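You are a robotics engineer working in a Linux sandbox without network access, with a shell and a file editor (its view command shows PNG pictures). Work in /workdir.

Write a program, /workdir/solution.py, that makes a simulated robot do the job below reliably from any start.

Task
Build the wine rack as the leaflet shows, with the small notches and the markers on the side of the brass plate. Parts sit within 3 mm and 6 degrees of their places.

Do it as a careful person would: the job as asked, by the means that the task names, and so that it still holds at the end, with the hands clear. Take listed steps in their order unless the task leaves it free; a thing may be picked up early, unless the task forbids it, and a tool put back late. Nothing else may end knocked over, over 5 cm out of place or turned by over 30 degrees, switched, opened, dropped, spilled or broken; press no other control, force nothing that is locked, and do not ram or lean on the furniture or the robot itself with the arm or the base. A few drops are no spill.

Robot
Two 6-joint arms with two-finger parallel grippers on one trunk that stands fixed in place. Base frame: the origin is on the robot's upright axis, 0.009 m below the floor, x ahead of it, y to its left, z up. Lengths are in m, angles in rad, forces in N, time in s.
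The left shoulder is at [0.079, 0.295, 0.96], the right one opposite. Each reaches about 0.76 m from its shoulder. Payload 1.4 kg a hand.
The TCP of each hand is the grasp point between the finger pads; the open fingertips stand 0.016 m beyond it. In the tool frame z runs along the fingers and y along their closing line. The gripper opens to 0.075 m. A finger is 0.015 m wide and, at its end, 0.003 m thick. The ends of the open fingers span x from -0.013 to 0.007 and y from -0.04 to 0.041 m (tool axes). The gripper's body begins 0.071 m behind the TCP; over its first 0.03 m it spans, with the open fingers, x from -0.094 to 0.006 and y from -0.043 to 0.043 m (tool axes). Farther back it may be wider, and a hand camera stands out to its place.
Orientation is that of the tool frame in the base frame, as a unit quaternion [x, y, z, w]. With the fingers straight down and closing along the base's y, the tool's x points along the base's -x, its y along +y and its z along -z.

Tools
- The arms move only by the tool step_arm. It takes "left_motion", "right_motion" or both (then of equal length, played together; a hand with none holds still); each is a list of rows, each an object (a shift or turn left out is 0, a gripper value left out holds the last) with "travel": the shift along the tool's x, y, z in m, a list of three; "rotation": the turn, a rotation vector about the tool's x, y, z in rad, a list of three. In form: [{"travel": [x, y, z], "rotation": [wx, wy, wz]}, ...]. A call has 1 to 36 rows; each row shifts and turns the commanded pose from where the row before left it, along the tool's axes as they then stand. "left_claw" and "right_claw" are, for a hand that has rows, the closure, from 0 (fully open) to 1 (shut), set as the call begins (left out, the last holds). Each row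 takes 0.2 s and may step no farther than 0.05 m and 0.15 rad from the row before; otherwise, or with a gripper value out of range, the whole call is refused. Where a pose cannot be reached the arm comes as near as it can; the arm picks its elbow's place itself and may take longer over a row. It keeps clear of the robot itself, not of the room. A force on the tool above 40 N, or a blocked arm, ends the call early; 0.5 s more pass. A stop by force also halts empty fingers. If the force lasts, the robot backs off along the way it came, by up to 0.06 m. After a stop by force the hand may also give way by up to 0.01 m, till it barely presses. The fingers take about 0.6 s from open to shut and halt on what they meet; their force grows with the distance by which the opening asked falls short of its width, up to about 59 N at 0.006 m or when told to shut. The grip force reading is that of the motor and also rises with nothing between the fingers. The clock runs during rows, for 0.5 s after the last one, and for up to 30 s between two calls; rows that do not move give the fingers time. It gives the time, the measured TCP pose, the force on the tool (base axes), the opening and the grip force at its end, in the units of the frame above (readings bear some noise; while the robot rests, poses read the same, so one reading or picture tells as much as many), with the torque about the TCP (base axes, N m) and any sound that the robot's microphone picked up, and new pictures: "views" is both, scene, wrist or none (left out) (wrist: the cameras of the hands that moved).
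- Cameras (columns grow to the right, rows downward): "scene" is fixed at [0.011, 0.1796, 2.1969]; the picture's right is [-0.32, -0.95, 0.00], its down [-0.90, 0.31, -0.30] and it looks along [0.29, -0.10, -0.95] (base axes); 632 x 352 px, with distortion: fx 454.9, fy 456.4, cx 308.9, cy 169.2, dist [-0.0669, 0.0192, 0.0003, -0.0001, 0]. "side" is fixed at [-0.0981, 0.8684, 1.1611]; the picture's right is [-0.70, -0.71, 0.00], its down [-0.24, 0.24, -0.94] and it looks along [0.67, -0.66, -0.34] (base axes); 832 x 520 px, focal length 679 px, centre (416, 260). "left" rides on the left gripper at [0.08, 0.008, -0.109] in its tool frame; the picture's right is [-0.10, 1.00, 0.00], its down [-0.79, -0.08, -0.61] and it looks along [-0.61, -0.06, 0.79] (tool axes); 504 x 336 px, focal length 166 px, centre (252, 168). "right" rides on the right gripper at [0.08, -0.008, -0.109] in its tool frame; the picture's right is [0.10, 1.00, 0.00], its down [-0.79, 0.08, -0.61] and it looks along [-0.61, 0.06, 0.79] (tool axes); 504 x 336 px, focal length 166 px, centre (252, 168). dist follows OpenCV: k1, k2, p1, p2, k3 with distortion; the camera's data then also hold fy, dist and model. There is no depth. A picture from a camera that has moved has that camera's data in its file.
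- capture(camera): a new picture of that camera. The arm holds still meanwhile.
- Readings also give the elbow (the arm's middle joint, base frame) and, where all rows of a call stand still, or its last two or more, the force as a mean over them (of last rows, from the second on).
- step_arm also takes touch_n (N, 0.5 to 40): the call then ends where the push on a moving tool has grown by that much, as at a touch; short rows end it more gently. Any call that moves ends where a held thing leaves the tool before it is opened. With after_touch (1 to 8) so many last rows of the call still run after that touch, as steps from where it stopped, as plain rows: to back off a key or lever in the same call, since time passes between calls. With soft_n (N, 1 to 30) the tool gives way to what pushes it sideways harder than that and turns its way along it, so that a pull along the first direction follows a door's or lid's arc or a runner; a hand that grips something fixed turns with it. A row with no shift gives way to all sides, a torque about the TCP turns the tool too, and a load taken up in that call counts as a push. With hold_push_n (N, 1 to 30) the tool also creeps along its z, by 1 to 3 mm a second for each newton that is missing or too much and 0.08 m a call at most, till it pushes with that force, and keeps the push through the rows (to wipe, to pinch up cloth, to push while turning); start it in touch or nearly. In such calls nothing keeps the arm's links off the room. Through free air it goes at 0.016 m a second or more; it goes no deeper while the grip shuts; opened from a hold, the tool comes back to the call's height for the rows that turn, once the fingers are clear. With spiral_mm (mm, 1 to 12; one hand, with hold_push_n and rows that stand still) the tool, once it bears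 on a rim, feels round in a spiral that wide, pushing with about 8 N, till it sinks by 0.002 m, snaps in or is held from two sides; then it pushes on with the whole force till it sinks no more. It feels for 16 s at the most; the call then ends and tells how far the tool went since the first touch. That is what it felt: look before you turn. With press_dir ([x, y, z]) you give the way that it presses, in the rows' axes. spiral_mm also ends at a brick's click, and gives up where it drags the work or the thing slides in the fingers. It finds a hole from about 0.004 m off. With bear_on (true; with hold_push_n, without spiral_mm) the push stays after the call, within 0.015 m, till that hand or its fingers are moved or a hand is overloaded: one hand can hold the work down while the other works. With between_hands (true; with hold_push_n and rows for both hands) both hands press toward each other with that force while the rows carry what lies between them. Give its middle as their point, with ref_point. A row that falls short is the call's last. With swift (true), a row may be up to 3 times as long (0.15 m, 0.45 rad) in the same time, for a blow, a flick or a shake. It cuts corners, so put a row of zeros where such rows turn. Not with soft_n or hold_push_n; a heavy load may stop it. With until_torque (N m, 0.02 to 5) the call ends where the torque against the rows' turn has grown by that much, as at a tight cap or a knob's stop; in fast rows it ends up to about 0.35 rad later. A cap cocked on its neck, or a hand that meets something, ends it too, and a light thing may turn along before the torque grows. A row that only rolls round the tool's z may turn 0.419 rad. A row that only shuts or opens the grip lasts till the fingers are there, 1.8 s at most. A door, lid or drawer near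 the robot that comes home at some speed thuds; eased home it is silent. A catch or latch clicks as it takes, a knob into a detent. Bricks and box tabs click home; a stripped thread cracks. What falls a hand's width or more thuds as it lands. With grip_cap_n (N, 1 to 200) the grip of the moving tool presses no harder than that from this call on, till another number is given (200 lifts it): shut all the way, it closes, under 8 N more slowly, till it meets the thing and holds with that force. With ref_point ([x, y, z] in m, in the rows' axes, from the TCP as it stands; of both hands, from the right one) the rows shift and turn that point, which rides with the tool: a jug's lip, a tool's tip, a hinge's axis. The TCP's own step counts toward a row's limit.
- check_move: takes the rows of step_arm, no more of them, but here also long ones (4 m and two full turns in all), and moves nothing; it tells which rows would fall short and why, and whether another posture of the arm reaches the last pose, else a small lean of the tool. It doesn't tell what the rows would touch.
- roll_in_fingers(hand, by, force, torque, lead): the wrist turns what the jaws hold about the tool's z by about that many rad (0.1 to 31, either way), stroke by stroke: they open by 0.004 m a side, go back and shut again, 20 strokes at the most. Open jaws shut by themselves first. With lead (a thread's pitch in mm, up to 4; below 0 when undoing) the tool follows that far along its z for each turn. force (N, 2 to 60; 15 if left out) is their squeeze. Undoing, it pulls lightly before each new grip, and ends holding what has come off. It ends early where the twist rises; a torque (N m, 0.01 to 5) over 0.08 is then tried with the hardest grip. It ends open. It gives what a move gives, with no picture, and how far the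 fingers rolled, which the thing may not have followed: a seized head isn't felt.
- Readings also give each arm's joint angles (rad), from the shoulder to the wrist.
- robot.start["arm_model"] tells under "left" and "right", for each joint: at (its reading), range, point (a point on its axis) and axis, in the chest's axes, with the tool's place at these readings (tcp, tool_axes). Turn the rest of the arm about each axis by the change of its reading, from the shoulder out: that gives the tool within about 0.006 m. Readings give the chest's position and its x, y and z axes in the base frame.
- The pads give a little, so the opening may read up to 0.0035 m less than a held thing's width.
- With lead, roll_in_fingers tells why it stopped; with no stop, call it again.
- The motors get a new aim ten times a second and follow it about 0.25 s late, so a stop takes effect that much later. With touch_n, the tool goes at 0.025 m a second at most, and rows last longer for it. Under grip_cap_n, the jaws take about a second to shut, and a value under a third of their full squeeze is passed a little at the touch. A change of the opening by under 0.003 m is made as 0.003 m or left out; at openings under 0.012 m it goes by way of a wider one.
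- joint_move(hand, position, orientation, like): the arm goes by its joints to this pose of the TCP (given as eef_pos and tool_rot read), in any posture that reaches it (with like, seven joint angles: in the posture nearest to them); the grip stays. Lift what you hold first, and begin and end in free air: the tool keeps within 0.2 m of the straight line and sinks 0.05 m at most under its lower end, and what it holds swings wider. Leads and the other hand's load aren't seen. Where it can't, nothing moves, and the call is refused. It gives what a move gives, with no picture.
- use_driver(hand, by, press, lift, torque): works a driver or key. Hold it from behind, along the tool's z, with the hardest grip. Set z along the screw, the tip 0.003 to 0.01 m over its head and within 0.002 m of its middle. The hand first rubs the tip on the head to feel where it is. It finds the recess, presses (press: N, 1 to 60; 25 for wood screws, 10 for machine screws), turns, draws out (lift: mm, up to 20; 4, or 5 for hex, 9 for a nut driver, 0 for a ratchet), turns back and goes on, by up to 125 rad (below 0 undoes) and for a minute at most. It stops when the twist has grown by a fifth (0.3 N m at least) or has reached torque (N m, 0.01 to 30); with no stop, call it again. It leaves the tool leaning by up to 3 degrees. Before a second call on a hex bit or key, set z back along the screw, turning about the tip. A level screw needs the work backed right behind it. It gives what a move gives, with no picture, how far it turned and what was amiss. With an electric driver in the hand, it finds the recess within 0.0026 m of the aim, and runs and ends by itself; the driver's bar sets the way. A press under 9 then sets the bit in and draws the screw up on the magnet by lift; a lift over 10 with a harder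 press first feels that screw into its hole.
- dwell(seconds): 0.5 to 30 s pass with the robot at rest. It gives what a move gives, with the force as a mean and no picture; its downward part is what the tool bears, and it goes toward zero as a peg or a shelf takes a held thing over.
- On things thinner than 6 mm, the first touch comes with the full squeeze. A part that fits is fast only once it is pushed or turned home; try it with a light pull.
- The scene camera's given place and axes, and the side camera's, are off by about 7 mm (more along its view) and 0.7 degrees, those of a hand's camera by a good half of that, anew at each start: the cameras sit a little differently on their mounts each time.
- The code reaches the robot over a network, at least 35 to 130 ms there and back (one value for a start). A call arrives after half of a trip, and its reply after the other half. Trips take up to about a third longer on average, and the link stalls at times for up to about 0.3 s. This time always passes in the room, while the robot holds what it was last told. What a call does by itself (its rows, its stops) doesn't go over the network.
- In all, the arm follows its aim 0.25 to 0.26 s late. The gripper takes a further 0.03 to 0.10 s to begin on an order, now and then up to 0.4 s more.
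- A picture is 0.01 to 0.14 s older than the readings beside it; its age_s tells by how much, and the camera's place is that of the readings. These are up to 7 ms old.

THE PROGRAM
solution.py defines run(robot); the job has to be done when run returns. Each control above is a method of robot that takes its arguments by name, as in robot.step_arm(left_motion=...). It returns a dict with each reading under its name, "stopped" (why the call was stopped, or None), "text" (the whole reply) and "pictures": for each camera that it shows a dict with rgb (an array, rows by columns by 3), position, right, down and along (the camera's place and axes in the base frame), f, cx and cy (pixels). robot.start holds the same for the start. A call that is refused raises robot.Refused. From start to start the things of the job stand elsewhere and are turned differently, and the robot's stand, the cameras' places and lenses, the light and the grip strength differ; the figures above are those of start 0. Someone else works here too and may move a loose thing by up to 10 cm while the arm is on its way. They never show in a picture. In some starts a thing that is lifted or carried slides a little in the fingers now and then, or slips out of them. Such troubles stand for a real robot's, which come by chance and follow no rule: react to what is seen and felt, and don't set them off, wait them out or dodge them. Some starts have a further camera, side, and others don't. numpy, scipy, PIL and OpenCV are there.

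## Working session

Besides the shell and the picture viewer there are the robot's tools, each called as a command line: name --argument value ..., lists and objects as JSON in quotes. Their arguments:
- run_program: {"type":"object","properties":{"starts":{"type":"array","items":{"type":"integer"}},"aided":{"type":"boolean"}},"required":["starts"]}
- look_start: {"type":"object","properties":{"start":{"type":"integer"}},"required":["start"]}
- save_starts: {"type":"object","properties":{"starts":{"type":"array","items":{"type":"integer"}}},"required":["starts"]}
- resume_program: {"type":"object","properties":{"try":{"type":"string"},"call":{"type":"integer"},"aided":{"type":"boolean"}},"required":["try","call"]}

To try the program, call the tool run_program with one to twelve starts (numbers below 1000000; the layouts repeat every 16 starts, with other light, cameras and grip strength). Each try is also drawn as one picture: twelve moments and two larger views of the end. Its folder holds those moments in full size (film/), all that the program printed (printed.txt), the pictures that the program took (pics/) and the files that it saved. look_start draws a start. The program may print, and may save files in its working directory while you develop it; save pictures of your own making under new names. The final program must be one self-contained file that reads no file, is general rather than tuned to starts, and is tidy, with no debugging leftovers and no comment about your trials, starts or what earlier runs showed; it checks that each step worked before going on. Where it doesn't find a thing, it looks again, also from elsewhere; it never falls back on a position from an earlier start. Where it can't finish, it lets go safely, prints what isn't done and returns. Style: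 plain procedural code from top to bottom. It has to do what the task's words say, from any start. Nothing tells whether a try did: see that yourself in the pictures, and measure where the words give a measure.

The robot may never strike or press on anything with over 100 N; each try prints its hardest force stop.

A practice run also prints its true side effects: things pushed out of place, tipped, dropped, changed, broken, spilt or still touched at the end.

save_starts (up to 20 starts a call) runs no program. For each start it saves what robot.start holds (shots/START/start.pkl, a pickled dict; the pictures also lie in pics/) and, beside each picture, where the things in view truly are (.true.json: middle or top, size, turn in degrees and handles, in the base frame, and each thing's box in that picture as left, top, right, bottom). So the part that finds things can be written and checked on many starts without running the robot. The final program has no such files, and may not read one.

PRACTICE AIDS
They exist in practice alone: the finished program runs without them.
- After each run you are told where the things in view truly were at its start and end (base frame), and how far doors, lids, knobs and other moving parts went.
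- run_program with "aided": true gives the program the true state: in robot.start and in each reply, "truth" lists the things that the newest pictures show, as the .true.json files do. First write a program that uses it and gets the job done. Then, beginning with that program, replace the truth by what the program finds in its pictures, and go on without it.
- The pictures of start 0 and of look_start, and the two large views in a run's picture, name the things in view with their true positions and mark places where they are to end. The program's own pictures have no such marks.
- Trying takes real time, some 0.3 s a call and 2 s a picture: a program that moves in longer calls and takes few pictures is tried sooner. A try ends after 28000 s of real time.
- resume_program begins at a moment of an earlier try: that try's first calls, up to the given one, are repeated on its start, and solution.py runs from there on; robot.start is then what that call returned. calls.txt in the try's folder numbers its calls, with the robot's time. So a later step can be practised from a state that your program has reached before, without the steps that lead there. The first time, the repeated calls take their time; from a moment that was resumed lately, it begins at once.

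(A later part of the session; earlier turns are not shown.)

```bash
cd /workdir && cat src/h_act.py
```

```text
# ---------------------------------------------------------------- handling parts

def reach_for(arm, thing, grip, width):
    """Lowers the open fingers round a thing, looking on the way, and shuts them. Tells whether they hold it."""
    planned = where(thing) @ grip
    set_opening(arm, approach_opening(width))
    if not travel_to(arm, raised(planned, HOVER)):
        return False
    for height, tolerance in ((.03, .005), (0, .0025)):
        look(arm.name)
        thing.misses += thing.amiss
        tool = where(thing) @ grip
        if doubtful_things() or miss(arm, planned, tool) > .012 or not settle_at(arm, raised(tool, height), tolerance):
            break
    else:
        set_opening(arm, 0)
        debug('grip', tag(thing), arm.opening)  #D
        if -.004 < arm.opening - width < .002:
            return True
        set_opening(arm, approach_opening(max(width, arm.opening)))
        thing.misses = 2
    ease(arm, raised(planned, HOVER))
    return False


def take_hold(move):
    arm, part = move.arm, move.part
    if not reach_for(arm, part, move.grip, move.width):
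        return False
    attach(part, arm)
    world.covariance[part.span, part.span] += in_own_axes(part, where(arm), [.0005, .004, .0005, .03, .005, .03])
    constrain(part, where(arm) @ inv(move.grip), where(arm), [1, .0003, 1, .005, 1, .005])
    return True


def still_holds(arm):
    """Looks whether the part is in the fingers, and where."""
    part = held_by(arm)
    if arm.opening < .008:
        attach(part, world.table)
        part.found, part.misses = False, 2
        debug('DROPPED', tag(part))  #D
        return False
    look(arm.name)
    return not part.amiss


def aim(move, height):
    """The tool pose that holds the part this high over its goal."""
    return raised(where(move.onto) @ move.goal, height) @ inv(move.part.local)


def height_over_goal(move):
    ends = np.outer((-.9, .9), X) * move.part.shape.high
    return (carry(where(move.part), ends) - carry(where(move.onto) @ move.goal, ends))[:, 2].max()


def has_sunk(move):
    """Whether the held part has started onto its pegs or its rail."""
    height = height_over_goal(move)
    return height < lead_of(move.part.kind) - .005 and miss(move.arm, aim(move, height), where(move.arm)) < .015


def relax(arm):
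    step([arm], [np.tile(arm.angles - arm.sag, (2, 1))])


def let_go(arm, onto):
    relax(arm)
    part = held_by(arm)
    attach(part, onto)
    loosen(part, .3)
    set_opening(arm, approach_opening(arm.opening))


def withdraw(arm, height):
    """Moves the hand straight up, or down, by as much of the height as the arm reaches."""
    tools = raised(where(arm), np.linspace(0, height, 13))
    ease(arm, tools[np.cumprod(np.isfinite(strain(arm, tools[1:], .3)[1])).sum()], .007)


def lift(arm):
    """Lifts the held part, and tells whether it came free. One that takes the rack along is put back."""
    part, before = held_by(arm), where(arm)
    rack = np.vstack([carry_balls(where(thing), thing.shape.balls) for thing in world.things
                      if thing is world.base or thing.slot])
    if clearance(rack, blocks_of([(part.shape, where(part))])) < -.002 and not world.base.amiss:
        withdraw(arm, .025)
        if still_holds(arm) and world.base.amiss:
            debug('STUCK', tag(part))  #D
            ease(arm, before, .003)
            let_go(arm, world.base)
            withdraw(arm, HOVER)
            return False
    withdraw(arm, before[2, 3] + HOVER - where(arm)[2, 3])
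    return part.found and still_holds(arm)


def set_down(move):
    arm, part = move.arm, move.part
    if not (travel_to(arm, aim(move, HOVER)) and (still_holds(arm) or part.found)):
        return False
    if debug_drop(move): return still_holds(arm)  #D
    if not settle_at(arm, aim(move, .008), .005) or not press(arm, aim(move, -.002), 2):
        return False
    debug('down', 1000 * height_over_goal(move))  #D
    let_go(arm, world.table)
    constrain(part, where(world.table) @ move.goal, pose(where(part)[:3, 3]), [1, 1, .0002, .002, .002, 1])
    withdraw(arm, HOVER)
    look(arm.name)
    return not part.amiss


def line_up(arm, tool, tolerance):
    """Holds the part a little higher, where a nod of the shoulder alone brings the tool to this pose."""
    angles = angles_for(arm.parent.local, tool)[0]
    nod = np.eye(6)[1] / norm((tool - arm.shoulder)[:2, 3])

    def is_close(leeway):
        arc = chain(arm.parent.local, true_angles(arm) + np.outer(np.arange(.001, .012, .0003), nod))[6]
        return miss(arm, tool, arc).min() < leeway * tolerance

    return settle(arm, chain(arm.parent.local, angles - .0065 * nod)[6], is_close)


def nod_down(move, height):
    """Lowers the part by the shoulder alone, while friction keeps the other joints exactly as they are."""
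    arm = move.arm
    reach = norm((where(arm) - arm.shoulder)[:2, 3])
    for surplus in (.02, .033, .046):
        if height_over_goal(move) < height + .002:
            break
        nod = (height_over_goal(move) - height) / reach + surplus + (arm.angles - arm.command - arm.sag)[1]
        if not step([arm], [arm.command + np.outer(np.linspace(.4, 1, 4), np.eye(6)[1] * nod)]):
            return False
    return True


def engage(move, attempt):
    """Lowers the held part onto its pegs or its rail, a little aside if earlier attempts were blocked."""
    arm, lead = move.arm, lead_of(move.part.kind)
    offset = turn(2, 2.4 * attempt)[:3, 0] * (.0018 if attempt > 1 else 0)
    if attempt:
        debug('BLOCKED', attempt)  #D
        ease(arm, aim(move, lead + .006), .003)
    if not (line_up(arm, aim(move, lead), .004) and still_holds(arm) and not world.base.amiss
            and line_up(arm, pose(offset) @ aim(move, lead - .0007), .001)):
        return False
    debug('above', 1000 * to_six(inv(where(move.onto) @ move.goal) @ where(move.part)))  #D
    if not (nod_down(move, lead - .004) and press(arm, aim(move, lead - .01), 3)):
        return False
    debug('pressed', 3, 1000 * to_six(inv(where(move.onto) @ move.goal) @ where(move.part)))  #D
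    return (has_sunk(move) or press(arm, aim(move, lead - .01), 7)) and still_holds(arm)


def push_home(move):
    for force in (6, 10, 15, 20):
        if height_over_goal(move) < force / 8000:
            break
        if not (press(move.arm, aim(move, -.001), force) and still_holds(move.arm) and has_sunk(move)):
            return False
        debug('pressed', force, 1000 * to_six(inv(where(move.onto) @ move.goal) @ where(move.part)))  #D
    return True


def centre_on_rail(move):
    """Nothing guides a marker along its rail, so it is seated anew, allowing for its drift, until it is central."""
    arm, drift = move.arm, 0
    for attempt in range(5):
        if attempt:
            ease(arm, aim(move, .006), .003)
        allowance = pose(-drift * where(move.part)[:3, 0])
        if not (line_up(arm, allowance @ aim(move, 0), .004) and still_holds(arm)
                and line_up(arm, allowance @ aim(move, 0), .0009) and nod_down(move, -.003)):
            return False
        relax(arm)
        if not (still_holds(arm) and (height_over_goal(move) < .002 or push_home(move))):
            return False
        debug('nodded', 1000 * to_six(inv(where(move.onto) @ move.goal) @ where(move.part)))  #D
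        off_centre = (inv(where(move.onto) @ move.goal) @ where(move.part))[0, 3]
        if abs(off_centre) < .0009 + .0002 * attempt:
            break
        drift += .7 * off_centre
    return True


def seat(move):
    for attempt in range(7):
        if not (has_sunk(move) or engage(move, attempt)):
            break
        if has_sunk(move):
            return centre_on_rail(move) if move.part.kind in MARKERS else push_home(move)
    return False


def mount(move):
    arm, part = move.arm, move.part
    if not (has_sunk(move) or lift(arm) and travel_to(arm, aim(move, approach_height(part.kind)))):
        return False
    if not still_holds(arm) or world.base.misses > 1:
        return False
    if not seat(move):
        if part.found:
            ease(arm, aim(move, height_over_goal(move)))
            lift(arm)
        return False
    let_go(arm, world.base)
    if abs(height_over_goal(move)) < .0025:
        slide = .01 if part.kind in MARKERS else .0004
        constrain(part, where(world.base) @ move.goal, where(part), [slide, .0004, .0003, .004, .004, .004])
    else:
        debug('UNSURE', tag(part))  #D
        assume(part, world.base, raised(where(world.base) @ move.goal, max(height_over_goal(move), 0) / 2), 1)
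    withdraw(arm, HOVER)
    return check_mounted(part, move.slot, [look(arm.name)], .0015 + .0003 * part.failures)


def check_mounted(part, slot, views, marker_leeway):
    """Views a part from further sides if its place is uncertain, and counts it as mounted if it sits in the slot."""
    for side in range(2 if part.kind in MARKERS or part.amiss or distance_from(slot, part) > .0015 else 0):
        debug('  check', 1000 * (part.local - slot.local)[:3, 3], part.shown, part.match)  #D
        views += look_at(middle_of(part), views, .02)
    debug('MOUNTED', tag(part), 1000 * (part.local - slot.local)[:3, 3], part.match)  #D
    leeway = min(marker_leeway if part.kind in MARKERS else 1, .0027)
    part.misses += 2 * part.amiss
    part.slot = None if part.amiss or distance_from(slot, part) > leeway else slot
    part.checked_at = due_step()
    return bool(part.slot)


def distance_from(slot, part):
    return norm((part.local - slot.local)[:3, 3])


def carry_out(move):
    debug('MOVE', tag(move.part), move.arm.name, 'slot' if move.slot else 'table', move.cost, (where(move.onto) @ move.goal)[:3, 3])  #D
    park(other_arm(move.arm))
    if not (take_hold(move) and (mount(move) if move.slot else lift(move.arm) and set_down(move))):
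        debug('FAILED', tag(move.part))  #D
        move.part.failures += 1


def put_aside(arm):
    """Sets the held part down as it is held: on a free place of the table, or else on whatever is under it."""
    part = held_by(arm)
    for attempt in range(3):
        if held_by(arm) and (still_holds(arm) or part.found):
            debug('ASIDE', tag(part))  #D
            places = free_places(part, nearest_rest(part), 600)
            tools = raised(places, .004) @ inv(part.local)
            costs = tool_costs(arm, tools, approach_opening(arm.opening), obstacles(part, [rack_bulk()]), HOVER)
            if np.isfinite(costs).any():
                goal = inv(where(world.table)) @ places[costs.argmin()]
                set_down(Bag(arm=arm, part=part, onto=world.table, goal=goal))
    if held_by(arm):
        debug('LOWERED', tag(part))  #D
        balls = carry_balls(raised(where(part), np.arange(0, -.5, -.003)), part.shape.balls)
        free = (clearance(balls, obstacles(part)) > 0) & (balls[..., 2].min(1) > table_height())
        withdraw(arm, -.003 * np.cumprod(free[1:]).sum())
        let_go(arm, world.table)
        withdraw(arm, HOVER)
        part.misses = 2


def rake_in(part):
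    """Draws a part that lies too far off for a grasp toward the robot. Tells whether there was a way to."""
    plan = plan_raking(part)
    if not plan:
        return False
    arm, tool, pull = plan
    debug('RAKE', tag(part), arm.name, tool[:3, 2:].T.ravel(), pull[:3, 3])  #D
    grip = inv(where(part)) @ tool
    park(other_arm(arm))
    set_opening(arm, 0)
    if travel_to(arm, raised(tool, HOVER)):
        look(arm.name)
        if not part.amiss and miss(arm, tool, where(part) @ grip) < .008:
            tool = where(part) @ grip
            if settle_at(arm, raised(tool, .003), .003) and press(arm, raised(tool, -.006), 0):
                ease(arm, pull @ raised(tool, -.006), .008)
            withdraw(arm, HOVER)
            part.found, part.misses = False, 2
    part.failures += .5
    return True


def slide_base(path):
    """Draws the base along a path by two of its pegs, as far as the hands can follow."""
    holds = plan_slide(path, obstacles())
    count = min(hold.steps for hold in holds) if holds else 0
    debug('SLIDE', holds and [(hold.peg, int(hold.steps), round(hold.cost)) for hold in holds])  #D
    if count < 3:
        return False
    if all(reach_for(arm, world.base, hold.local, 2 * PEG_RADIUS) for arm, hold in zip(world.arms, holds)):
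        grips = [inv(where(world.base)) @ where(arm) for arm in world.arms]
        frames = slide_path(where(world.base), path[count - 1], 29)
        paths = [np.array([command_for(arm, angles) for angles in angles_for(arm.parent.local, frames @ grip)[0]])
                 for arm, grip in zip(world.arms, grips)]
        if step(world.arms, [shaken(path) for path in paths]):
            debug('lag', [np.round(1000 * (arm.angles - arm.command)) for arm in world.arms])  #D
            step(world.arms, [shaken(np.linspace(arm.command, 2 * arm.command - arm.angles, 6)) for arm in world.arms])
        for arm in world.arms:
            ease(arm, where(arm))
        before = np.array([(where(world.base) @ grip)[:3, 3] for grip in grips]) * [1, 1, 0]
        after = np.array([where(arm)[:3, 3] for arm in world.arms]) * [1, 1, 0]
        swing = np.arctan2(*(after[1] - after[0])[1::-1]) - np.arctan2(*(before[1] - before[0])[1::-1])
        assume(world.base, world.table, pose(after.mean(0), swing * Z) @ pose(-before.mean(0)) @ where(world.base), 1)
    for arm in world.arms:
        if arm.opening < .02:
            set_opening(arm, approach_opening(arm.opening))
            withdraw(arm, HOVER)
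            look(arm.name)
    debug('slid', to_six(inv(world.site) @ where(world.base)))  #D
    return True
```

```bash
cd /workdir && cat src/g_move.py src/e_find.py
```

```text
# ---------------------------------------------------------------- moving the arms

PARKED = (40, .19, .07, 10)


def rows_of(path):
    tools = chain(np.eye(4), path)[6]
    rows = inv(tools[..., :-1, :, :]) @ tools[..., 1:, :, :]
    return to_six(rows.reshape(-1, 4, 4)).reshape(rows.shape[:-2] + (6,))


def row_sizes(path):
    """Each row's share of the longest that is allowed."""
    rows = rows_of(path)
    return np.maximum(norm(rows[..., :3], axis=-1) / .05, norm(rows[..., 3:], axis=-1) / .15)


def step(arms, paths, **options):
    """Takes arms through sets of motor angles, one row to a set, and tells whether they went all the way."""
    paths = np.array([np.vstack([arm.command, np.clip(path, LOWEST, HIGHEST)]) for arm, path in zip(arms, paths)])
    while row_sizes(paths).max() > .98:
        long = np.flatnonzero(row_sizes(paths).max(0) > .98)
        paths = np.insert(paths, long + 1, (paths[:, long] + paths[:, long + 1]) / 2, axis=1)
    for first in range(0, paths.shape[1] - 1, 36):
        for arm, path in zip(arms, paths[:, first:first + 37]):
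            arm.command = path[-1]
            options[arm.name + '_motion'] = [{'travel': row[:3], 'rotation': row[3:]} for row in rows_of(path).tolist()]
        try:
            reply = world.robot.step_arm(**options)
        except world.robot.Refused:
            debug('EXC', traceback.format_exc()[-300:])  #D
            for arm, path in zip(arms, paths):
                arm.command = path[first]
            return False
        take_readings(reply)
        if reply['stopped'] or 'out of reach' in reply['text']:
            debug('STOPPED', reply['stopped'], [line for line in reply['text'].split('\n') if 'reach' in line])  #D
            for arm in arms:
                arm.command, arm.astray = arm.angles, not reply['stopped']
            return False
    return True


def take_over(arm):
    """Makes the measured pose the commanded one, after the two have parted by an unknown amount."""
    reply = world.robot.dwell(seconds=.5)
    try:
        take_readings(world.robot.joint_move(hand=arm.name, position=reply[arm.name + '_eef_pos'],
                                             orientation=reply[arm.name + '_tool_rot'],
                                             like=reply[arm.name + '_joint angles']))
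    except world.robot.Refused:
        debug('EXC', traceback.format_exc()[-300:])  #D
        return
    arm.command, arm.astray = motor_angles(arm, reply), False


def set_opening(arm, opening):
    if abs(opening - arm.opening) > .003:
        step([arm], [np.tile(arm.command, (4, 1))], **{arm.name + '_claw': 1 - min(opening / FULL_OPENING, 1)})


def command_for(arm, angles):
    return angles - angle_errors(arm, angles - arm.local[0]) - arm.sag


def travel(arm, goal):
    """Moves through free air to these joint angles."""
    if arm.astray:
        take_over(arm)
    route = plan_route(arm, goal)
    if route is None:
        debug('NO ROUTE', arm.name, goal)  #D
        return False
    arm.sag = .4 * arm.sag
    stops = [arm.command] + [command_for(arm, angles) for angles in route[1:]]
    path = np.vstack([np.linspace(first, last, 60) for first, last in zip(stops, stops[1:])])
    rows = np.cumsum(row_sizes(path) / .45)
    shares = np.linspace(0, 1, int(rows[-1]) + 3)[1:]
    shares -= .06 * np.sin(2 * np.pi * shares)
    path = path[1 + np.searchsorted(rows, shares * rows[-1] - 1e-9)]
    speeds = np.diff(np.vstack([arm.command, path]), axis=0)
    leads = FRICTION_BAND * np.tanh(speeds / .005) + speeds * np.repeat([0, .6], 3)
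    if not step([arm], [np.vstack([path + leads, path[-1]])]):
        return False
    if row_sizes(np.array([arm.command, arm.angles]))[0] > .7:
        debug('ASTRAY', arm.angles - arm.command)  #D
        arm.command, arm.astray = arm.angles, True
        return False
    return True


def travel_to(arm, tool):
    angles, cost = strain(arm, tool, .2)
    return np.isfinite(cost) and travel(arm, angles)


def park(arm):
    goal = posture(arm, *PARKED)
    return abs(true_angles(arm) - goal).max() < .1 or travel(arm, goal)


def shaken(path):
    """A path with a tremor that dies away at its end, which keeps the joints from sticking."""
    sizes = np.r_[np.full(len(path), .85), np.linspace(1, .42, 6), 0] * (-1) ** np.arange(len(path) + 7)[::-1]
    tremor = TREMOR * (1 + .04 * abs(weight_torques(path[-1])))
    return np.vstack([path, np.tile(path[-1], (7, 1))]) + np.outer(sizes, tremor)


def straight_path(arm, tool, spacing):
    first, last = chain(arm.shoulder, np.array([arm.command, command_for(arm, angles_for(arm.parent.local, tool)[0])]))[6]
    count = int(norm(to_six(inv(first) @ last) * np.repeat([1, .1], 3)) / spacing) + 2
    return angles_for(arm.shoulder, blend(first, last, np.linspace(0, 1, count)[1:]))[0]


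def ease(arm, tool, spacing=.005):
    return step([arm], [shaken(straight_path(arm, tool, spacing))])


def miss(arm, tool, reached):
    """How far apart two tool poses have the fingertips, or the ends of the held part's foot."""
    part = held_by(arm)
    points = carry(part.local, np.outer((-.9, .9), X) * part.shape.high) if part else .016 * Z[None]
    return norm((carry(tool, points) - carry(reached, points)) * [1, 1, .4], axis=-1).max(-1)


def settle(arm, tool, is_close):
    """Brings the hand to a pose in free air, learning by how much the arm trails its command."""
    for attempt in range(12):
        if is_close(1 + attempt / 10):
            break
        if not ease(arm, tool) or miss(arm, tool, where(arm)) > max(.015 - .005 * attempt, .007):
            arm.sag = np.zeros(6)
            debug('HINDERED', attempt, miss(arm, tool, where(arm)))  #D
            return False
        debug('   settle', round(1000 * miss(arm, tool, where(arm)), 1), np.round(1000 * (arm.angles - arm.command - arm.sag)), np.round(1000 * arm.sag))  #D
        arm.sag = np.clip(arm.sag + (arm.angles - arm.command - arm.sag) * max(1 / (1.8 + attempt), .25), -.035, .035)
    return True


def settle_at(arm, tool, tolerance):
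    return settle(arm, tool, lambda leeway: miss(arm, tool, where(arm)) < leeway * tolerance)


def press(arm, tool, force):
    """Goes toward a pose and bears down with about that force, by leading each soft joint by its share."""
    frames = link_frames(arm)
    lead = -force * jacobian(frames, frames[6][:3, 3])[2] / STIFFNESS
    goal = command_for(arm, angles_for(arm.parent.local, tool)[0]) + lead
    return step([arm], [shaken(np.linspace(arm.command, goal, 7)[1:])])


def photograph(name):
    reply = world.robot.dwell(seconds=.5)
    take_readings(reply)
    return reply, make_view(name, world.robot.capture(camera=name)['pictures'][name])


def look(name):
    view = photograph(name)[1]
    debug_before(view)  #D
    observe(view)
    debug_after(view)  #D
    for thing in found_things():
        if thing.shown > 10 and not is_arm(thing.parent):
            thing.misses = thing.amiss * (thing.misses + (2 if thing.shown > 25 and thing.match + thing.tinted < .5 else .6))
    return view


# ---------------------------------------------------------------- finding things

def map_table(views):
    """Finds the rectangle of the table top."""
    xs, ys = np.arange(.05, 1.2, .01), np.arange(-.95, .95, .01)
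    spots = lattice(xs, ys, (table_height(),))
    votes = 0
    for view in up_to_date(views):
        index = pixel_index(view, project(view, spots))
        votes = votes + (view.colours[TABLE][index] - .5) * ~view.hidden[index] * (1 if view.camera.parent else 3)
    mask = cv2.morphologyEx((votes > 0).reshape(len(xs), -1).astype(np.uint8), cv2.MORPH_OPEN, np.ones((3, 3), np.uint8))
    labels = cv2.connectedComponents(cv2.dilate(mask, np.ones((5, 5), np.uint8)))[1].ravel() * mask.ravel()
    top = spots[labels == np.bincount(labels[labels > 0]).argmax(), :2]
    middle, size, angle = cv2.minAreaRect(top.astype(np.float32))
    world.table.edge = inv(where(world.table)) @ pose([*middle, 0], np.radians(angle) * Z), np.array(size) / 2


def table_margin(points):
    frame, half = where(world.table) @ world.table.edge[0], world.table.edge[1]
    return (half - abs((points - frame[:3, 3]) @ frame[:3, :2])).min(-1)


def table_spots(spacing, margin):
    spots = lattice(np.arange(.1, 1.1, spacing), np.arange(-.9, .9, spacing), (table_height(),))
    return spots[table_margin(spots) > margin]


def up_to_date(views):
    """Earlier views keep their place against the table when the estimate of the table shifts."""
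    for view in views:
        view.frame = where(world.table) @ view.from_table
    return views


def resting_poses(thing, fallen):
    """The ways a thing can lie on the table, with its middle over the origin."""
    turns = [pose()]
    if fallen:
        turns.append(turn(0, np.pi / 2))
    if fallen and thing.kind in MARKERS:
        turns += [turn(0, np.pi), turn(1, np.pi / 2)]
    corners = lattice(*zip(thing.shape.low, thing.shape.high))
    return [pose(-np.r_[carry(way, corners).mean(0)[:2], carry(way, corners)[:, 2].min()]) @ way for way in turns]


def unexplained(view, colour):
    """For each pixel, how much it speaks for a thing of that colour that has not been found yet."""
    mask = view.hidden.astype(np.uint8)
    for thing in found_things():
        points = carry(where(thing), thing.shape.edges[:, :3])
        points = points[(points - view.frame[:3, 3]) @ view.frame[:3, 2] > .015]
        if len(points) and thing.shape.colour == colour:
            cv2.fillConvexPoly(mask, cv2.convexHull(np.round(project(view, points)).astype(np.int32)), 1)
    gain = (1.2 * view.colours[colour] - view.colours[TABLE] - .2) * (mask == 0)
    return gain, np.where(mask, .3 * ~view.hidden, 1)


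def evidence(views, maps, points):
    total, count = 0, .3
    for view, (gain, weight) in zip(views, maps):
        index = pixel_index(view, project(view, points))
        total, count = total + gain[index], count + weight[index]
    return total / count


def best_cover(shape, rest, rise, seeds, views, maps):
    """The pose near some seed points at which the shape's colour fills it and ends around it."""
    ring = np.clip(1.3 * turn(2, np.arange(16) * np.pi / 8)[:, :3, 0], -1, 1)
    ring *= carry(rest, shape.edges[:, :3]).max(0) + .014
    spread = np.array([0, 0, rise, .9 if shape.colour == PAPER else np.pi, 10 * rise])
    guesses = world.random.uniform(-spread, spread, (3000, 5))
    guesses[:, :3] += seeds[world.random.integers(len(seeds), size=3000)] + rise * Z
    for step in np.array([3, 2, 1.5, 1, .5, .3]) * (.004 + .04 * shape.high[1]):
        frames = pose(guesses[:, :3]) @ turn(2, guesses[:, 3]) @ turn(1, guesses[:, 4])
        inside = carry(frames @ rest, shape.inside)
        merits = np.where(table_margin(inside) > 0, evidence(views, maps, inside), -1).mean(1)
        merits -= .7 * np.maximum(evidence(views, maps, carry(frames, ring)) + .1, 0).mean(1)
        leaders = guesses[np.argsort(-merits)[:20]]
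        scatter = step * np.array([1, 1, rise > 0, .5 / norm(shape.high), (rise > 0) / norm(shape.high)])
        guesses = np.vstack([leaders, np.repeat(leaders, 20, 0) + world.random.normal(size=(400, 5)) * scatter])
    return merits.max(), frames[merits.argmax()]


def placements(thing, rest, rise, spots, views, maps):
    """Fits of a thing that lies in one way, flat on the table or about so much higher on something else."""
    hints = evidence(views, maps, spots + carry(rest, thing.shape.inside).mean(0) + rise * Z)
    if hints.max() <= .15:
        return
    merit, frame = best_cover(thing.shape, rest, rise, spots[hints > max(.15, .3 * hints.max())], views, maps)
    quarters = (0, 1, 2, 3) if thing.kind in MARKERS else (0, 2)
    for quarter in quarters[:len(quarters) // 2 if rest[2, 2] > .9 else None] if merit > .1 else ():
        assume(thing, world.table, frame @ turn(2, quarter * np.pi / 2) @ rest, .5)
        polish(thing, views, rise > 0)
        yield Bag(support=edge_support(thing, views) - 5 * rise, merit=merit, frame=where(thing), rise=rise)


def detect(thing, views, fallen=False):
    """Seeks a thing all over the table by its colour, and accepts it where its edges show too."""
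    maps = [unexplained(view, thing.shape.colour) for view in up_to_date(views)]
    spots = table_spots(.005 + .04 * thing.shape.high[1], .004)
    for attempt in range(5):
        fits = [fit for rest in resting_poses(thing, fallen) for rise in (0, .025)[:1 + fallen]
                for fit in placements(thing, rest, rise, spots, views, maps)]
        thing.found = False
        if not fits:
            break
        best = max(fits, key=lambda fit: fit.support + .3 * fit.merit)
        debug('detect', thing.kind, best.support, best.merit, best.rise, to_six(best.frame), fallen and np.round([f.support for f in fits], 2))  #D
        if best.support > .52 - .25 * best.merit:
            assume(thing, world.table, best.frame, .5)
            world.covariance[thing.span, thing.span] += np.diag(np.repeat([.08, 1], 3) * best.rise) ** 2
            break
        spots = spots[norm((spots - carry(best.frame, thing.shape.middle))[:, :2], axis=1) > .03]
    return thing.found


def polish(thing, views, aloft):
    """Slides and turns a thing till its edges fit all the views."""
    for tolerances in ((3, 2, 1.5), (1.2, 1, .8)):
        outlines = [outline(view, [thing]) for view in views]
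        candidates = np.concatenate([edge_candidates(view, lines) for view, lines in zip(views, outlines)], 1)
        pivot, motion = pose(where(thing)[:3, 3]), np.zeros(6)
        slopes = np.vstack([lines.slopes for lines in outlines]) @ adjoint(pivot) * [1, 1, aloft, aloft, aloft, 1]
        for tolerance in tolerances:
            offsets, trust = nearest_edges(candidates, slopes @ motion, tolerance)
            weighted = slopes.T * trust * np.concatenate([lines.weights for lines in outlines])
            motion = np.linalg.solve(weighted @ slopes + np.diag(np.repeat([1e4, 10], 3)), weighted @ offsets)
        thing.local = inv(where(world.table)) @ pivot @ from_six(motion) @ inv(pivot) @ where(thing)


def edge_support(thing, views):
    """The share of a thing's edges that the views show where they should be."""
    support, total = 0, 2
    for view in up_to_date(views):
        lines = outline(view, [thing])
        weights = lines.weights * (.3 + .7 * lines.rim)
        support, total = support + edge_presence(view, lines) @ weights, total + weights.sum()
    return support / total


def sort_rails(views):
    """The three rails that fit small notches best are the neck rails."""
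    rails, leanings = [part for part in world.parts if part.kind in RAILS], []
    for rail in rails:
        supports = []
        for kind in RAILS:
            rail.shape = world.shapes[kind]
            supports.append(edge_support(rail, views) if rail.found else 0)
        leanings.append(supports[1] - supports[0])
    debug('rails', np.sort(leanings))  #D
    for rank, index in enumerate(np.argsort(leanings)):
        rails[index].kind = list(RAILS)[rank // 3]
        rails[index].shape = world.shapes[rails[index].kind]


def plate_spots(side):
    """Points where the brass plate would be on one long edge of the base."""
    return carry(where(world.base), lattice(np.linspace(-.028, .028, 15), (side * .1,), (.007, .011, .015)))


def visible_pixels(view, points, normal):
    """How many pixels a square centimetre of surface at each point fills."""
    rays = points - view.frame[:3, 3]
    clear = (cast(found_things(), view.frame[:3, 3], rays)[0] > .999) & ~view.hidden[pixel_index(view, project(view, points))]
    return clear * 1e-4 * view.focal ** 2 * np.maximum(-rays @ normal, 0) / norm(rays, axis=1) ** 3


def brass_votes(view):
    """Pixels that speak for the plate being on the base's -y side, less those that speak for +y."""
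    votes = 0
    for side in (-1, 1):
        spots = plate_spots(side)
        tint = tints(view.image)[pixel_index(view, project(view, spots))] - view.camera.table_tint
        brassy = np.clip((-.08 - tint[:, 0] - tint[:, 1]) / .15, -1, 1)
        votes -= side * 8 * (brassy * visible_pixels(view, spots, side * where(world.base)[:3, 1])).mean()
    return votes


def study(shots):
    """Works out from the readings and views of a look round where the things are and how the arms err."""
    views = [view for reply, view in shots]
    balance_colours(views)

    def go_through():
        for reply, view in shots:
            take_readings(reply)
            observe(view)

    def expected_outline(reply, view):
        take_readings(reply)
        view.hidden = hidden_by_robot(view)
        return sum(outline(view, [thing]).weights.sum() ** .5 for thing in found_things())

    def detect_all(views):
        forget_certainty()
        map_table(views)
        for thing in world.things:
            thing.found = False
        for thing in world.things:
            if not detect(thing, views) and thing.kind in RAILS:
                thing.shape = world.shapes[next(kind for kind in RAILS if kind != thing.kind)]
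                detect(thing, views)

    for thing in world.things:
        thing.found = False
    take_readings(shots[0][0])
    observe(views[0])
    detect_all(views[:1])
    shots = shots[:1] + sorted(shots[1:], key=lambda shot: -expected_outline(*shot))
    go_through()
    sort_rails(views)
    go_through()
    detect_all(views)
    sort_rails(views)
    go_through()
    sort_rails(views)
```

```bash
cd /workdir && cat src/f_plan.py
```

```text
# ---------------------------------------------------------------- planning

FAR, HOVER = .04, .06


def rack_slots():
    """Each part's place on the base, in the leaflet's steps. The brass plate is on the base's -y side."""
    steps = []
    for level, marker in enumerate(MARKERS):
        foot = BASE_HEIGHT + level * (RAIL_HEIGHT + POST_HEIGHT)
        top = foot + RAIL_HEIGHT
        steps.append([('neck rail', pose([0, -PEG_Y, foot])), ('bottle rail', pose([0, PEG_Y, foot]))])
        steps.append([(marker, pose([0, -PEG_Y, top + MARKER_ROOF - MARKER_HEIGHT]))])
        if level < 2:
            steps.append([('post', pose(corner * [PEG_X, PEG_Y, 0] + top * Z)) for corner in CORNERS])
        else:
            steps.append([('top bar', pose([x, 0, top], np.pi / 2 * Z)) for x in (-PEG_X, PEG_X)])
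    return [Bag(step=number, kind=kind, local=local) for number, step in enumerate(steps) for kind, local in step]


def symmetries(kind):
    count = 24 if kind in ('post', 'base') else 2
    return turn(2, np.arange(count) * 2 * np.pi / count)


def grasps_of(kind, toppled=False):
    """The ways to hold a part. Those with a finite mounting cost can press it home; the costliest are for righting it."""
    grasps = []

    def add(spot, tilts, width, mounting=(1, 0), extra=0, quarter_turn=0 * Z, back=0):
        for tilt in tilts:
            local = pose(spot, np.pi / 2 * quarter_turn) @ turn(1, np.pi - np.radians(tilt)) @ pose(-back * Z)
            cost = .4 * (tilt / 45) ** 2 + extra if mounting[0] <= tilt <= mounting[1] else np.inf
            grasps.append(Bag(local=local, width=width, extra=extra, mounting=cost))

    if kind == 'base':
        add((0, 0, .009), range(0, 56, 5), 2 * PEG_RADIUS, back=.011)
    elif kind == 'post':
        add((0, 0, .04), range(-48, 65, 8), .024, (-48, 56))
        add((0, 0, .035), (-120, -90, -65, -45, -35, 50, 58, 66, 90, 115, 135), .024, extra=5, back=.0115)
    elif kind in MARKERS:
        add((0, 0, .022), range(-40, 49, 8), .0305, (-40, 40))
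        add((0, 0, .024), range(-48, 49, 12), .0356, extra=1.5, quarter_turn=Z)
        add((0, 0, .016), range(0, 360, 10), .0305, extra=5, back=.013)
        add((0, 0, .021), range(-130, 131, 10), .0356, extra=5, quarter_turn=Z, back=.013)
    elif kind in RAILS:
        add((0, 0, .028), range(-16, 33, 8), .024, (-16, 32))
        add((0, 0, .028), (38,), .024, (38, 38), extra=1.2, back=.003)
        add((-.085, 0, .028), range(0, 49, 12), .024, (0, 36), extra=1)
        add((.085, 0, .028), range(-36, 0, 6), .024, (-36, 0), extra=1)
        add((-PEG_X, 0, .031), range(42, 55, 3), .024, extra=2, back=.003)
        for side in (-1, 1):
            add((0, 0, .02), (0, 15, 30, 40), RAIL_HEIGHT, extra=8, quarter_turn=side * X, back=.01)
            add((side * PEG_X, 0, .048), (-60, -45, -35, 50, 58, 66), 2 * PEG_RADIUS, extra=8, quarter_turn=Z, back=.0115)
    else:
        add((0, 0, .012), range(-24, 41, 8), .024, (-24, 40), back=.01)
        add((-.055, 0, .012), range(0, 41, 10), .024, (0, 40), extra=.7, back=.009)
        add((.055, 0, .013), (-30, -20), .024, (-30, 0), extra=.7, back=.009)
        add((-.078, 0, .013), range(30, 49, 3), .024, extra=1.5, back=.009)
    return [grasp for grasp in grasps if toppled or grasp.extra < 5]


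def is_toppled(part):
    return where(part)[2, 2] < .9


def blocks_of(placed):
    """Blocks for pairs of shape and pose: each one's pose, half sizes and rounding."""
    blocks = [(frame @ local, size) for shape, frame in placed for local, size in shape.blocks]
    return np.reshape([block[0] for block in blocks], (-1, 4, 4)), np.reshape([block[1] for block in blocks], (-1, 4))


def obstacles(ignored=None, more=()):
    placed = [(thing.shape, where(thing)) for thing in found_things() if thing is not ignored and thing.kind != 'leaflet']
    return blocks_of(placed + fixtures() + list(more))


def clearance(balls, blocks):
    """The least gap between each set of balls and the blocks, FAR at the most."""
    frames, sizes = blocks
    flat, middles = balls.reshape(-1, 4), frames[:, :3, 3]
    gaps = np.full(len(flat), FAR)
    extents = (abs(frames[:, :3, :3]) * sizes[:, None, :3]).sum(2) + sizes[:, 3:] + FAR
    lows, highs = (flat[:, :3] - flat[:, 3:]).T.copy(), (flat[:, :3] + flat[:, 3:]).T.copy()
    for frame, size, low, high in zip(frames, sizes, middles - extents, middles + extents):
        near = np.flatnonzero((lows[1] < high[1]) & (highs[1] > low[1]) & (lows[2] < high[2]))
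        near = near[(lows[0, near] < high[0]) & (highs[0, near] > low[0])]
        beyond = abs((flat[near, :3] - frame[:3, 3]) @ frame[:3, :3]) - size[:3]
        aside = np.hypot(*np.maximum(beyond[:, :2], 0).T) + np.minimum(beyond[:, :2].max(1), 0) - size[3]
        distance = np.hypot(np.maximum(aside, 0), np.maximum(beyond[:, 2], 0))
        distance += np.minimum(np.maximum(aside, beyond[:, 2]), 0)
        gaps[near] = np.minimum(gaps[near], distance - flat[near, 3])
    return gaps.reshape(balls.shape[:-1]).min(-1)


def ball_gap(balls, others):
    centres, more = balls[..., :3], np.swapaxes(others, -1, -2)
    squares = (centres ** 2).sum(-1, keepdims=True) + (more[..., :3, :] ** 2).sum(-2, keepdims=True)
    gaps = np.sqrt(abs(squares - 2 * centres @ more[..., :3, :])) - balls[..., 3:] - more[..., 3:, :]
    return gaps.min((-1, -2))


def strain(arm, tools, reserve=1):
    """Joint angles for tool poses, and a cost that grows toward the arm's limits and is infinite beyond."""
    angles, slack = angles_for(arm.parent.local, tools)
    margin = np.minimum(angles - arm.local[0] - LOWEST, HIGHEST - angles + arm.local[0]).min(-1)
    costs = .012 / np.maximum(slack, 1e-3) + .06 / np.maximum(margin, 1e-3) + .3 * (angles[..., 4] / 1.1) ** 4
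    return angles, np.where(np.minimum(slack / .003, margin / .07) > reserve * world.caution, costs, np.inf)


def tool_costs(arm, tools, opening, blocks, lift):
    """The cost of bringing the open hand down to each tool pose from a little above it."""
    angles, costs = strain(arm, tools)
    angles, costs = angles.reshape(-1, 6), np.maximum(costs, strain(arm, raised(tools, lift))[1] / 2).ravel()
    usable = np.flatnonzero(np.isfinite(costs))
    for some in np.array_split(usable, len(usable) // 2000 + 1):
        pieces = arm_balls(chain(arm.parent.local, angles[some]), opening)
        balls = np.concatenate(pieces[1:] + [pieces[-1][:, -1:] + [0, 0, rise, 0] for rise in (lift / 2, lift)], -2)
        gap = np.min([clearance(balls * [1, 1, 1, 1.15], blocks), shelf_gap(arm, angles[some]),
                      ball_gap(pieces[-1], np.concatenate(pieces[:2], -2))], 0)
        floor = (balls[..., 2] - 1.2 * balls[..., 3]).min(-1) - table_height()
        costs[some] += np.where(np.minimum(gap, floor) > .002, .006 / np.maximum(gap, .002), np.inf)
    return costs.reshape(tools.shape[:-2])


def shelf_gap(arm, angles):
    """The gap between the hand and the robot's shelf, as the robot itself reckons it from the motors."""
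    tools = chain(arm.shoulder, angles - arm.local[0])[6]
    return clearance(carry_balls(tools, np.vstack(HAND)), blocks_of([(SHELF, np.eye(4))])) - .006


def holds_at(part, frames, blocks, mounting=False):
    """For each pose of a part, each arm and each grasp: the least cost, and the tool's pose for it."""
    grasps = grasps_of(part.kind, is_toppled(part))
    tools = frames[:, None, None] @ (symmetries(part.kind) @ np.array([grasp.local for grasp in grasps])[:, None])
    lift = approach_height(part.kind) if mounting else HOVER
    costs = np.stack([tool_costs(arm, tools, approach_opening(grasps[0].width), blocks, lift)
                      for arm in world.arms], 1)
    tools = np.take_along_axis(tools[:, None], costs.argmin(-1)[..., None, None, None], 3)[:, :, :, 0]
    return costs.min(-1) + [grasp.mounting if mounting else grasp.extra for grasp in grasps], tools


def approach_opening(width):
    return max(width + .018, .035)


def lead_of(kind):
    """How far above its place a part first touches the rack."""
    return MARKER_HEIGHT - MARKER_ROOF if kind in MARKERS else PEG_HEIGHT


def approach_height(kind):
    return lead_of(kind) + .025 * world.caution


def free_places(part, rest, count):
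    """Poses on the table with room around them, outside what is kept free."""
    spots = table_spots(.01, .04)
    reach = np.min([norm(spots[:, :2] - arm.shoulder[:2, 3], axis=1) for arm in world.arms], 0)
    spots = spots[(reach < .6) & (spots[:, 0] > .22)]
    frames = pose(spots[world.random.integers(len(spots), size=25 * count)],
                  world.random.uniform(0, 2 * np.pi, (25 * count, 1)) * Z) @ rest
    balls = carry_balls(frames, part.shape.balls[::2])
    room = np.minimum(clearance(balls, obstacles(part)), clearance(balls, world.reserved))
    return frames[(room > .03) & (table_margin(balls[..., :3]).min(1) > .025)][:count]


def plan_move(part, slots, rack, must_rest=False, direct=False):
    """The first move of the cheapest way to bring a part to one of the slots, by way of the table if need be."""
    start, start_tools = holds_at(part, where(part)[None], obstacles(part))
    start += 2 * np.isinf(holds_at(part, where(part)[None], blocks_of([rack_bulk()]))[0]) * world.placed
    start += min(part.failures, 4) * (.4 * world.random.random(start.shape) + world.random.random((2, 1)))
    goal, goal_tools = holds_at(part, world.site @ np.array([slot.local for slot in slots]), rack, True)
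    onward, tools, resting = goal, goal_tools, must_rest or (not direct and (start + goal).min() > 5)
    if resting and np.isfinite(start).any():
        places = np.concatenate([free_places(part, rest, 120 if part.kind == 'post' else 500)
                                 for rest in resting_poses(part, is_toppled(part))])
        between, between_tools = holds_at(part, places, obstacles(part, [rack_bulk(part.kind if must_rest else None)]))
        remaining = goal.min(0)
        for stop in range(3):
            from_place = 2.5 + (between + remaining).min((1, 2))
            remaining = np.minimum(remaining, (between + from_place[:, None, None]).min(0, initial=np.inf))
        from_place = np.minimum(from_place, 20 if must_rest else np.inf) + 2 * norm(places[:, :3, 3] - where(part)[:3, 3], axis=1)
        detour = between + from_place[:, None, None]
        resting = must_rest or (start + detour).min(initial=np.inf) < (start + goal).min()
        if resting:
            onward, tools = detour, between_tools
    costs = start + onward
    if not np.isfinite(costs).any():
        return None
    place, arm, grasp = np.unravel_index(costs.argmin(), costs.shape)
    grip = inv(where(part)) @ start_tools[0, arm, grasp]
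    goal = inv(where(world.table) if resting else world.site) @ tools[place, arm, grasp] @ inv(grip)
    return Bag(part=part, arm=world.arms[arm], width=grasps_of(part.kind, is_toppled(part))[grasp].width, grip=grip,
               goal=goal, cost=costs.min(), onto=world.table if resting else world.base, slot=None if resting else slots[place])


def plan_raking(part):
    """An arm, the pose in which its shut fingers reach behind a far part or else onto it, and the way to draw."""
    options, frame, shape = [], where(part), part.shape
    shares, beyond, tilts, rolls = lattice(np.linspace(-.8, .8, 9), (0, .025, .03, .035, .04, .045, .05),
                                           np.radians(np.arange(30, 71, 5)), np.radians(np.arange(-90, 91, 45))).T
    spots = carry(frame, shape.middle + np.outer(shares * shape.high[0], X))
    heights = np.where(beyond, table_height() + .008, carry(frame, shape.inside)[:, 2].max() + .006)
    for arm in world.arms:
        bearings = turn(2, np.arctan2(*(spots - arm.shoulder[:3, 3]).T[1::-1]))
        tips = np.c_[(spots + beyond[:, None] * bearings[:, :3, 0])[:, :2], heights]
        tools = pose(tips) @ bearings @ turn(1, -tilts) @ turn(2, rolls) @ turn(1, np.pi) @ pose(-.016 * Z)
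        costs = np.where(beyond, tool_costs(arm, tools, 0, obstacles(), HOVER),
                         tool_costs(arm, tools, 0, obstacles(part), HOVER) + 6) + 4 * abs(shares)
        best = costs.argmin()
        pulls = pose(np.outer(np.arange(0, .26, .01), -bearings[best, :3, 0]))
        gaps = clearance(carry_balls(pulls @ frame, shape.balls), obstacles(part))
        free = (gaps > min(gaps[0] - .004, .02)) & np.isfinite(tool_costs(arm, pulls @ tools[best], 0, obstacles(part), HOVER))
        free &= norm((pulls @ tools[best] - arm.shoulder)[:, :2, 3], axis=1) > .47
        if free[:6].all():
            options.append((costs[best], arm, tools[best], pulls[np.cumprod(free).sum() - 1]))
    return min(options, key=lambda option: option[0])[1:] if options else None


def nearest_rest(part):
    """The way to lie on the table, with the middle over the origin, that is closest to how a part is turned."""
    up = where(part)[2, :3]
    faces = np.array([Z, unit(up * [1, 1, 0])]) if part.kind == 'post' else BOX_FACES
    face = faces[(faces @ up).argmax()]
    way = pose(rotation=unit(np.cross(face, Z) + 1e-9 * X) * np.arccos(face[2]))
    points = carry(way, np.vstack([part.shape.edges[:, :3], 0 * Z]))
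    return pose(-np.r_[carry(way, part.shape.middle)[0, :2], points[:, 2].min()]) @ way


def rack_before(slot, base):
    """The blocks of the rack as it stands when that slot's step begins."""
    return blocks_of([(world.base.shape, base)] + [(world.shapes[other.kind], base @ other.local)
                                                   for other in world.slots if other.step < slot.step])


def slot_costs(slot, sites):
    """For each pose of the base, the least cost of mounting that slot's part, which grows as spare reach runs out."""
    grasps = [grasp for grasp in grasps_of(slot.kind) if np.isfinite(grasp.mounting)]
    tools = slot.local @ symmetries(slot.kind)[:, None] @ np.array([grasp.local for grasp in grasps])
    hand = np.vstack(hand_balls(approach_opening(grasps[0].width))) * [1, 1, 1, 1.15]
    gaps = clearance(carry_balls(tools, hand), rack_before(slot, np.eye(4)))
    fixed = (.006 / np.maximum(gaps, .002) + [grasp.mounting for grasp in grasps])[gaps > .003]
    supply = np.mean([where(part)[1, 3] for part in world.parts if part.kind == slot.kind and part.found] or [0])
    costs = []
    for arm in world.arms:
        placed = sites[:, None] @ tools[gaps > .003]
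        outward = unit((placed - arm.shoulder)[..., :3, 3] * [1, 1, 0])
        above, *beyond = (strain(arm, pose(spare * outward + (approach_height(slot.kind) + .002) * Z) @ placed)[1]
                          for spare in (0, .012, .024, .036))
        effort = np.maximum(strain(arm, placed)[1], above / 2) + np.isinf(beyond).sum(0)
        costs.append((effort + fixed).min(1) + 1.5 * (slot.kind in RAILS) * ((supply - sites[:, 1, 3]) * arm.side < 0))
    return np.min(costs, 0)


def slide_path(first, last, count):
    shares = np.linspace(0, 1, count)[:, None]
    swing = heading(inv(first) @ last)[..., None, None]
    return pose(shares * (last - first)[..., None, :3, 3]) @ first @ pose(rotation=shares * swing * Z)


def choose_site():
    """Where the base should stand: every slot in easy reach, and few parts in the way."""
    base = where(world.base)
    grid = lattice(np.arange(.3, .58, .015), np.arange(-.2, .21, .025), np.radians(np.arange(-90, 91, 7.5)))
    sites = np.concatenate([base[None], pose(np.c_[grid[:, :2], np.full(len(grid), base[2, 3])], (grid[:, 2:] + heading(base)) * Z)])
    sites = sites[table_margin(carry(sites, CORNERS * world.base.shape.high)).min(1) > 0]
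    paths = slide_path(base, sites, 7)
    gaps = clearance(carry_balls(paths, world.base.shape.balls[::8]), blocks_of(fixtures()))
    clear = gaps.min(1) >= np.minimum(gaps[:, 0] - .002, .03)
    sites, backs = sites[clear], inv(paths[clear])
    totals = 2 * norm(sites[:, :3, 3] - base[:3, 3], axis=1) + .3 * abs(heading(inv(base) @ sites))
    for part in world.parts:
        if part.found:
            points = carry(backs, carry(where(part), np.outer(np.linspace(-1, 1, 5), X) * part.shape.high))
            totals += .35 * ((abs(points[..., :2]) - world.base.shape.high[:2]).max(-1).min((1, 2)) < .03)
    for slot in world.slots[::-1]:
        totals += .25 * slot_costs(slot, sites) ** 2
        best = np.argsort(totals)[:max(100, len(sites) // 2)]
        sites, totals = sites[best], totals[best]
    debug('site', to_six(base), to_six(sites[0]), totals[0], np.round([slot_costs(slot, sites[:1])[0] for slot in world.slots], 1))  #D
    return sites[0]


def plan_slide(path, blocks):
    """The pegs and grasps by which the two hands can draw the base farthest along a path."""
    grasps = grasps_of('base')
    local = (pose(CORNERS * [PEG_X, PEG_Y, 0] + BASE_HEIGHT * Z)[:, None, None] @ symmetries('base')[:, None]
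             @ np.array([grasp.local for grasp in grasps])).reshape(4, -1, 4, 4)
    options = []
    for arm in world.arms:
        costs = np.maximum.accumulate(tool_costs(arm, path[:, None, None] @ local, .035, blocks, HOVER))
        worth = np.minimum(costs, 20).sum(0)
        options.append([Bag(peg=peg, local=local[peg, index], cost=worth[peg, index],
                            steps=np.isfinite(costs[:, peg, index]).sum(),
                            balls=carry_balls(local[peg, index], np.vstack(hand_balls(.035)[2:])))
                        for peg in range(4) for index in np.argsort(worth[peg])[:12]])
    pairs = [(left, right) for left in options[0] for right in options[1]
             if left.peg != right.peg and ball_gap(left.balls, right.balls) > .035]
    return min(pairs, key=lambda pair: pair[0].cost + pair[1].cost - 40 * min(pair[0].steps, pair[1].steps), default=None)


def other_arm(arm):
    return world.arms[arm.side > 0]


def route_gaps(arm, angles):
    """The least gap that the arm, with what it holds, leaves to anything at each set of joint angles."""
    frames, held, other = chain(arm.parent.local, angles), held_by(arm), other_arm(arm)
    pieces = arm_balls(frames, arm.opening)
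    outlying = np.concatenate([pieces[-1]] + ([carry_balls(frames[6] @ held.local, held.shape.balls)] if held else []), -2)
    balls = np.concatenate(pieces[1:-1] + [outlying], -2)
    bulky = np.vstack([piece[piece[:, 3] > .012] for piece in arm_balls(link_frames(other), other.opening)])
    return np.min([clearance(balls, obstacles(held)), (balls[..., 2] - balls[..., 3]).min(-1) - table_height() - .045,
                   ball_gap(balls[..., ::3, :], bulky) - .03, shelf_gap(arm, angles) + .015,
                   ball_gap(outlying[..., 3::3, :], np.concatenate(pieces[:2], -2)) + .01], 0)


def plan_route(arm, goal):
    """Joint angles to pass through on a short way to the goal that keeps clear of everything."""
    ends = np.array([true_angles(arm), goal])
    tools, end_gaps = chain(arm.parent.local, ends)[6], route_gaps(arm, ends)
    inward = unit((arm.shoulder[:3, 3] - tools[:, :3, 3]) * [1, 1, 0])
    routes = np.linspace(*ends, 5)[None]
    for generation in range(45):
        angles = np.concatenate([np.linspace(routes[:, leg], routes[:, leg + 1], 15, axis=1)[:, 1:] for leg in range(4)], 1)
        from_ends = norm(chain(arm.parent.local, angles)[6][..., None, :3, 3] - tools[:, :3, 3], axis=-1)
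        lack = np.maximum(np.minimum((end_gaps - .002 + .25 * from_ends).min(-1), .035) - route_gaps(arm, angles), 0)
        legs = norm(np.diff(routes, axis=1) * [.4, .4, .3, .15, .1, .05], axis=2)
        worst = lack.max(1)
        order = np.argsort((legs * (1 + 100 * lack.reshape(-1, 4, 14).mean(2))).sum(1) + 10 * worst + 2000 * worst ** 2)
        best, shortfall = routes[order[0]], worst[order[0]]
        if shortfall < .001 + .0003 * generation and generation not in (1, 2, 3):
            break
        rises, pulls = world.random.random((2, 60, 2, 1)) ** 2
        shifts = .3 * rises * Z + .25 * pulls ** 2 * inward + world.random.normal(size=(60, 2, 3)) * .03 * pulls
        vias, costs = strain(arm, pose(shifts) @ tools)
        vias = vias[np.isfinite(costs).all(1)][:30 if generation < 2 else 10]
        middles = vias.mean(1) + world.random.random((len(vias), 1)) ** 3 * [0, -.9, 0, .6, 0, 0]
        nudges = world.random.normal(size=(20, 3, 6)) * .3 * world.random.random((20, 3, 1)) ** 3
        vias = np.concatenate([np.insert(vias, 1, middles, axis=1), routes[world.random.choice(order[:3], 20), 1:4] + nudges])
        vias = np.clip(vias, LOWEST + .07 + arm.local[0], HIGHEST - .07 + arm.local[0])
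        routes = np.concatenate([routes[order[:3]], np.insert(vias, [0, 3], ends, axis=1)])
    debug('   route', generation, shortfall, end_gaps) if generation > 8 else None  #D
    return best if shortfall < .02 else None


def rack_bulk(kind=None):
    """A block round the rack at its site, as high as it is now or when the last part of a kind is due."""
    slot = (vacant_slots(kind) or world.slots[-1:])[-1 if kind else 0]
    top = slot.local[2, 3] + world.shapes[slot.kind].high[2]
    return Bag(blocks=[(pose(), (*world.base.shape.high[:2] + .008, top, 0))]), world.site


def fixtures():
    """Shapes and poses of what stays where it is."""
    leaflets = [(thing.shape, where(thing)) for thing in found_things() if thing.kind == 'leaflet']
    return leaflets + [(SHELF, np.eye(4))]
```

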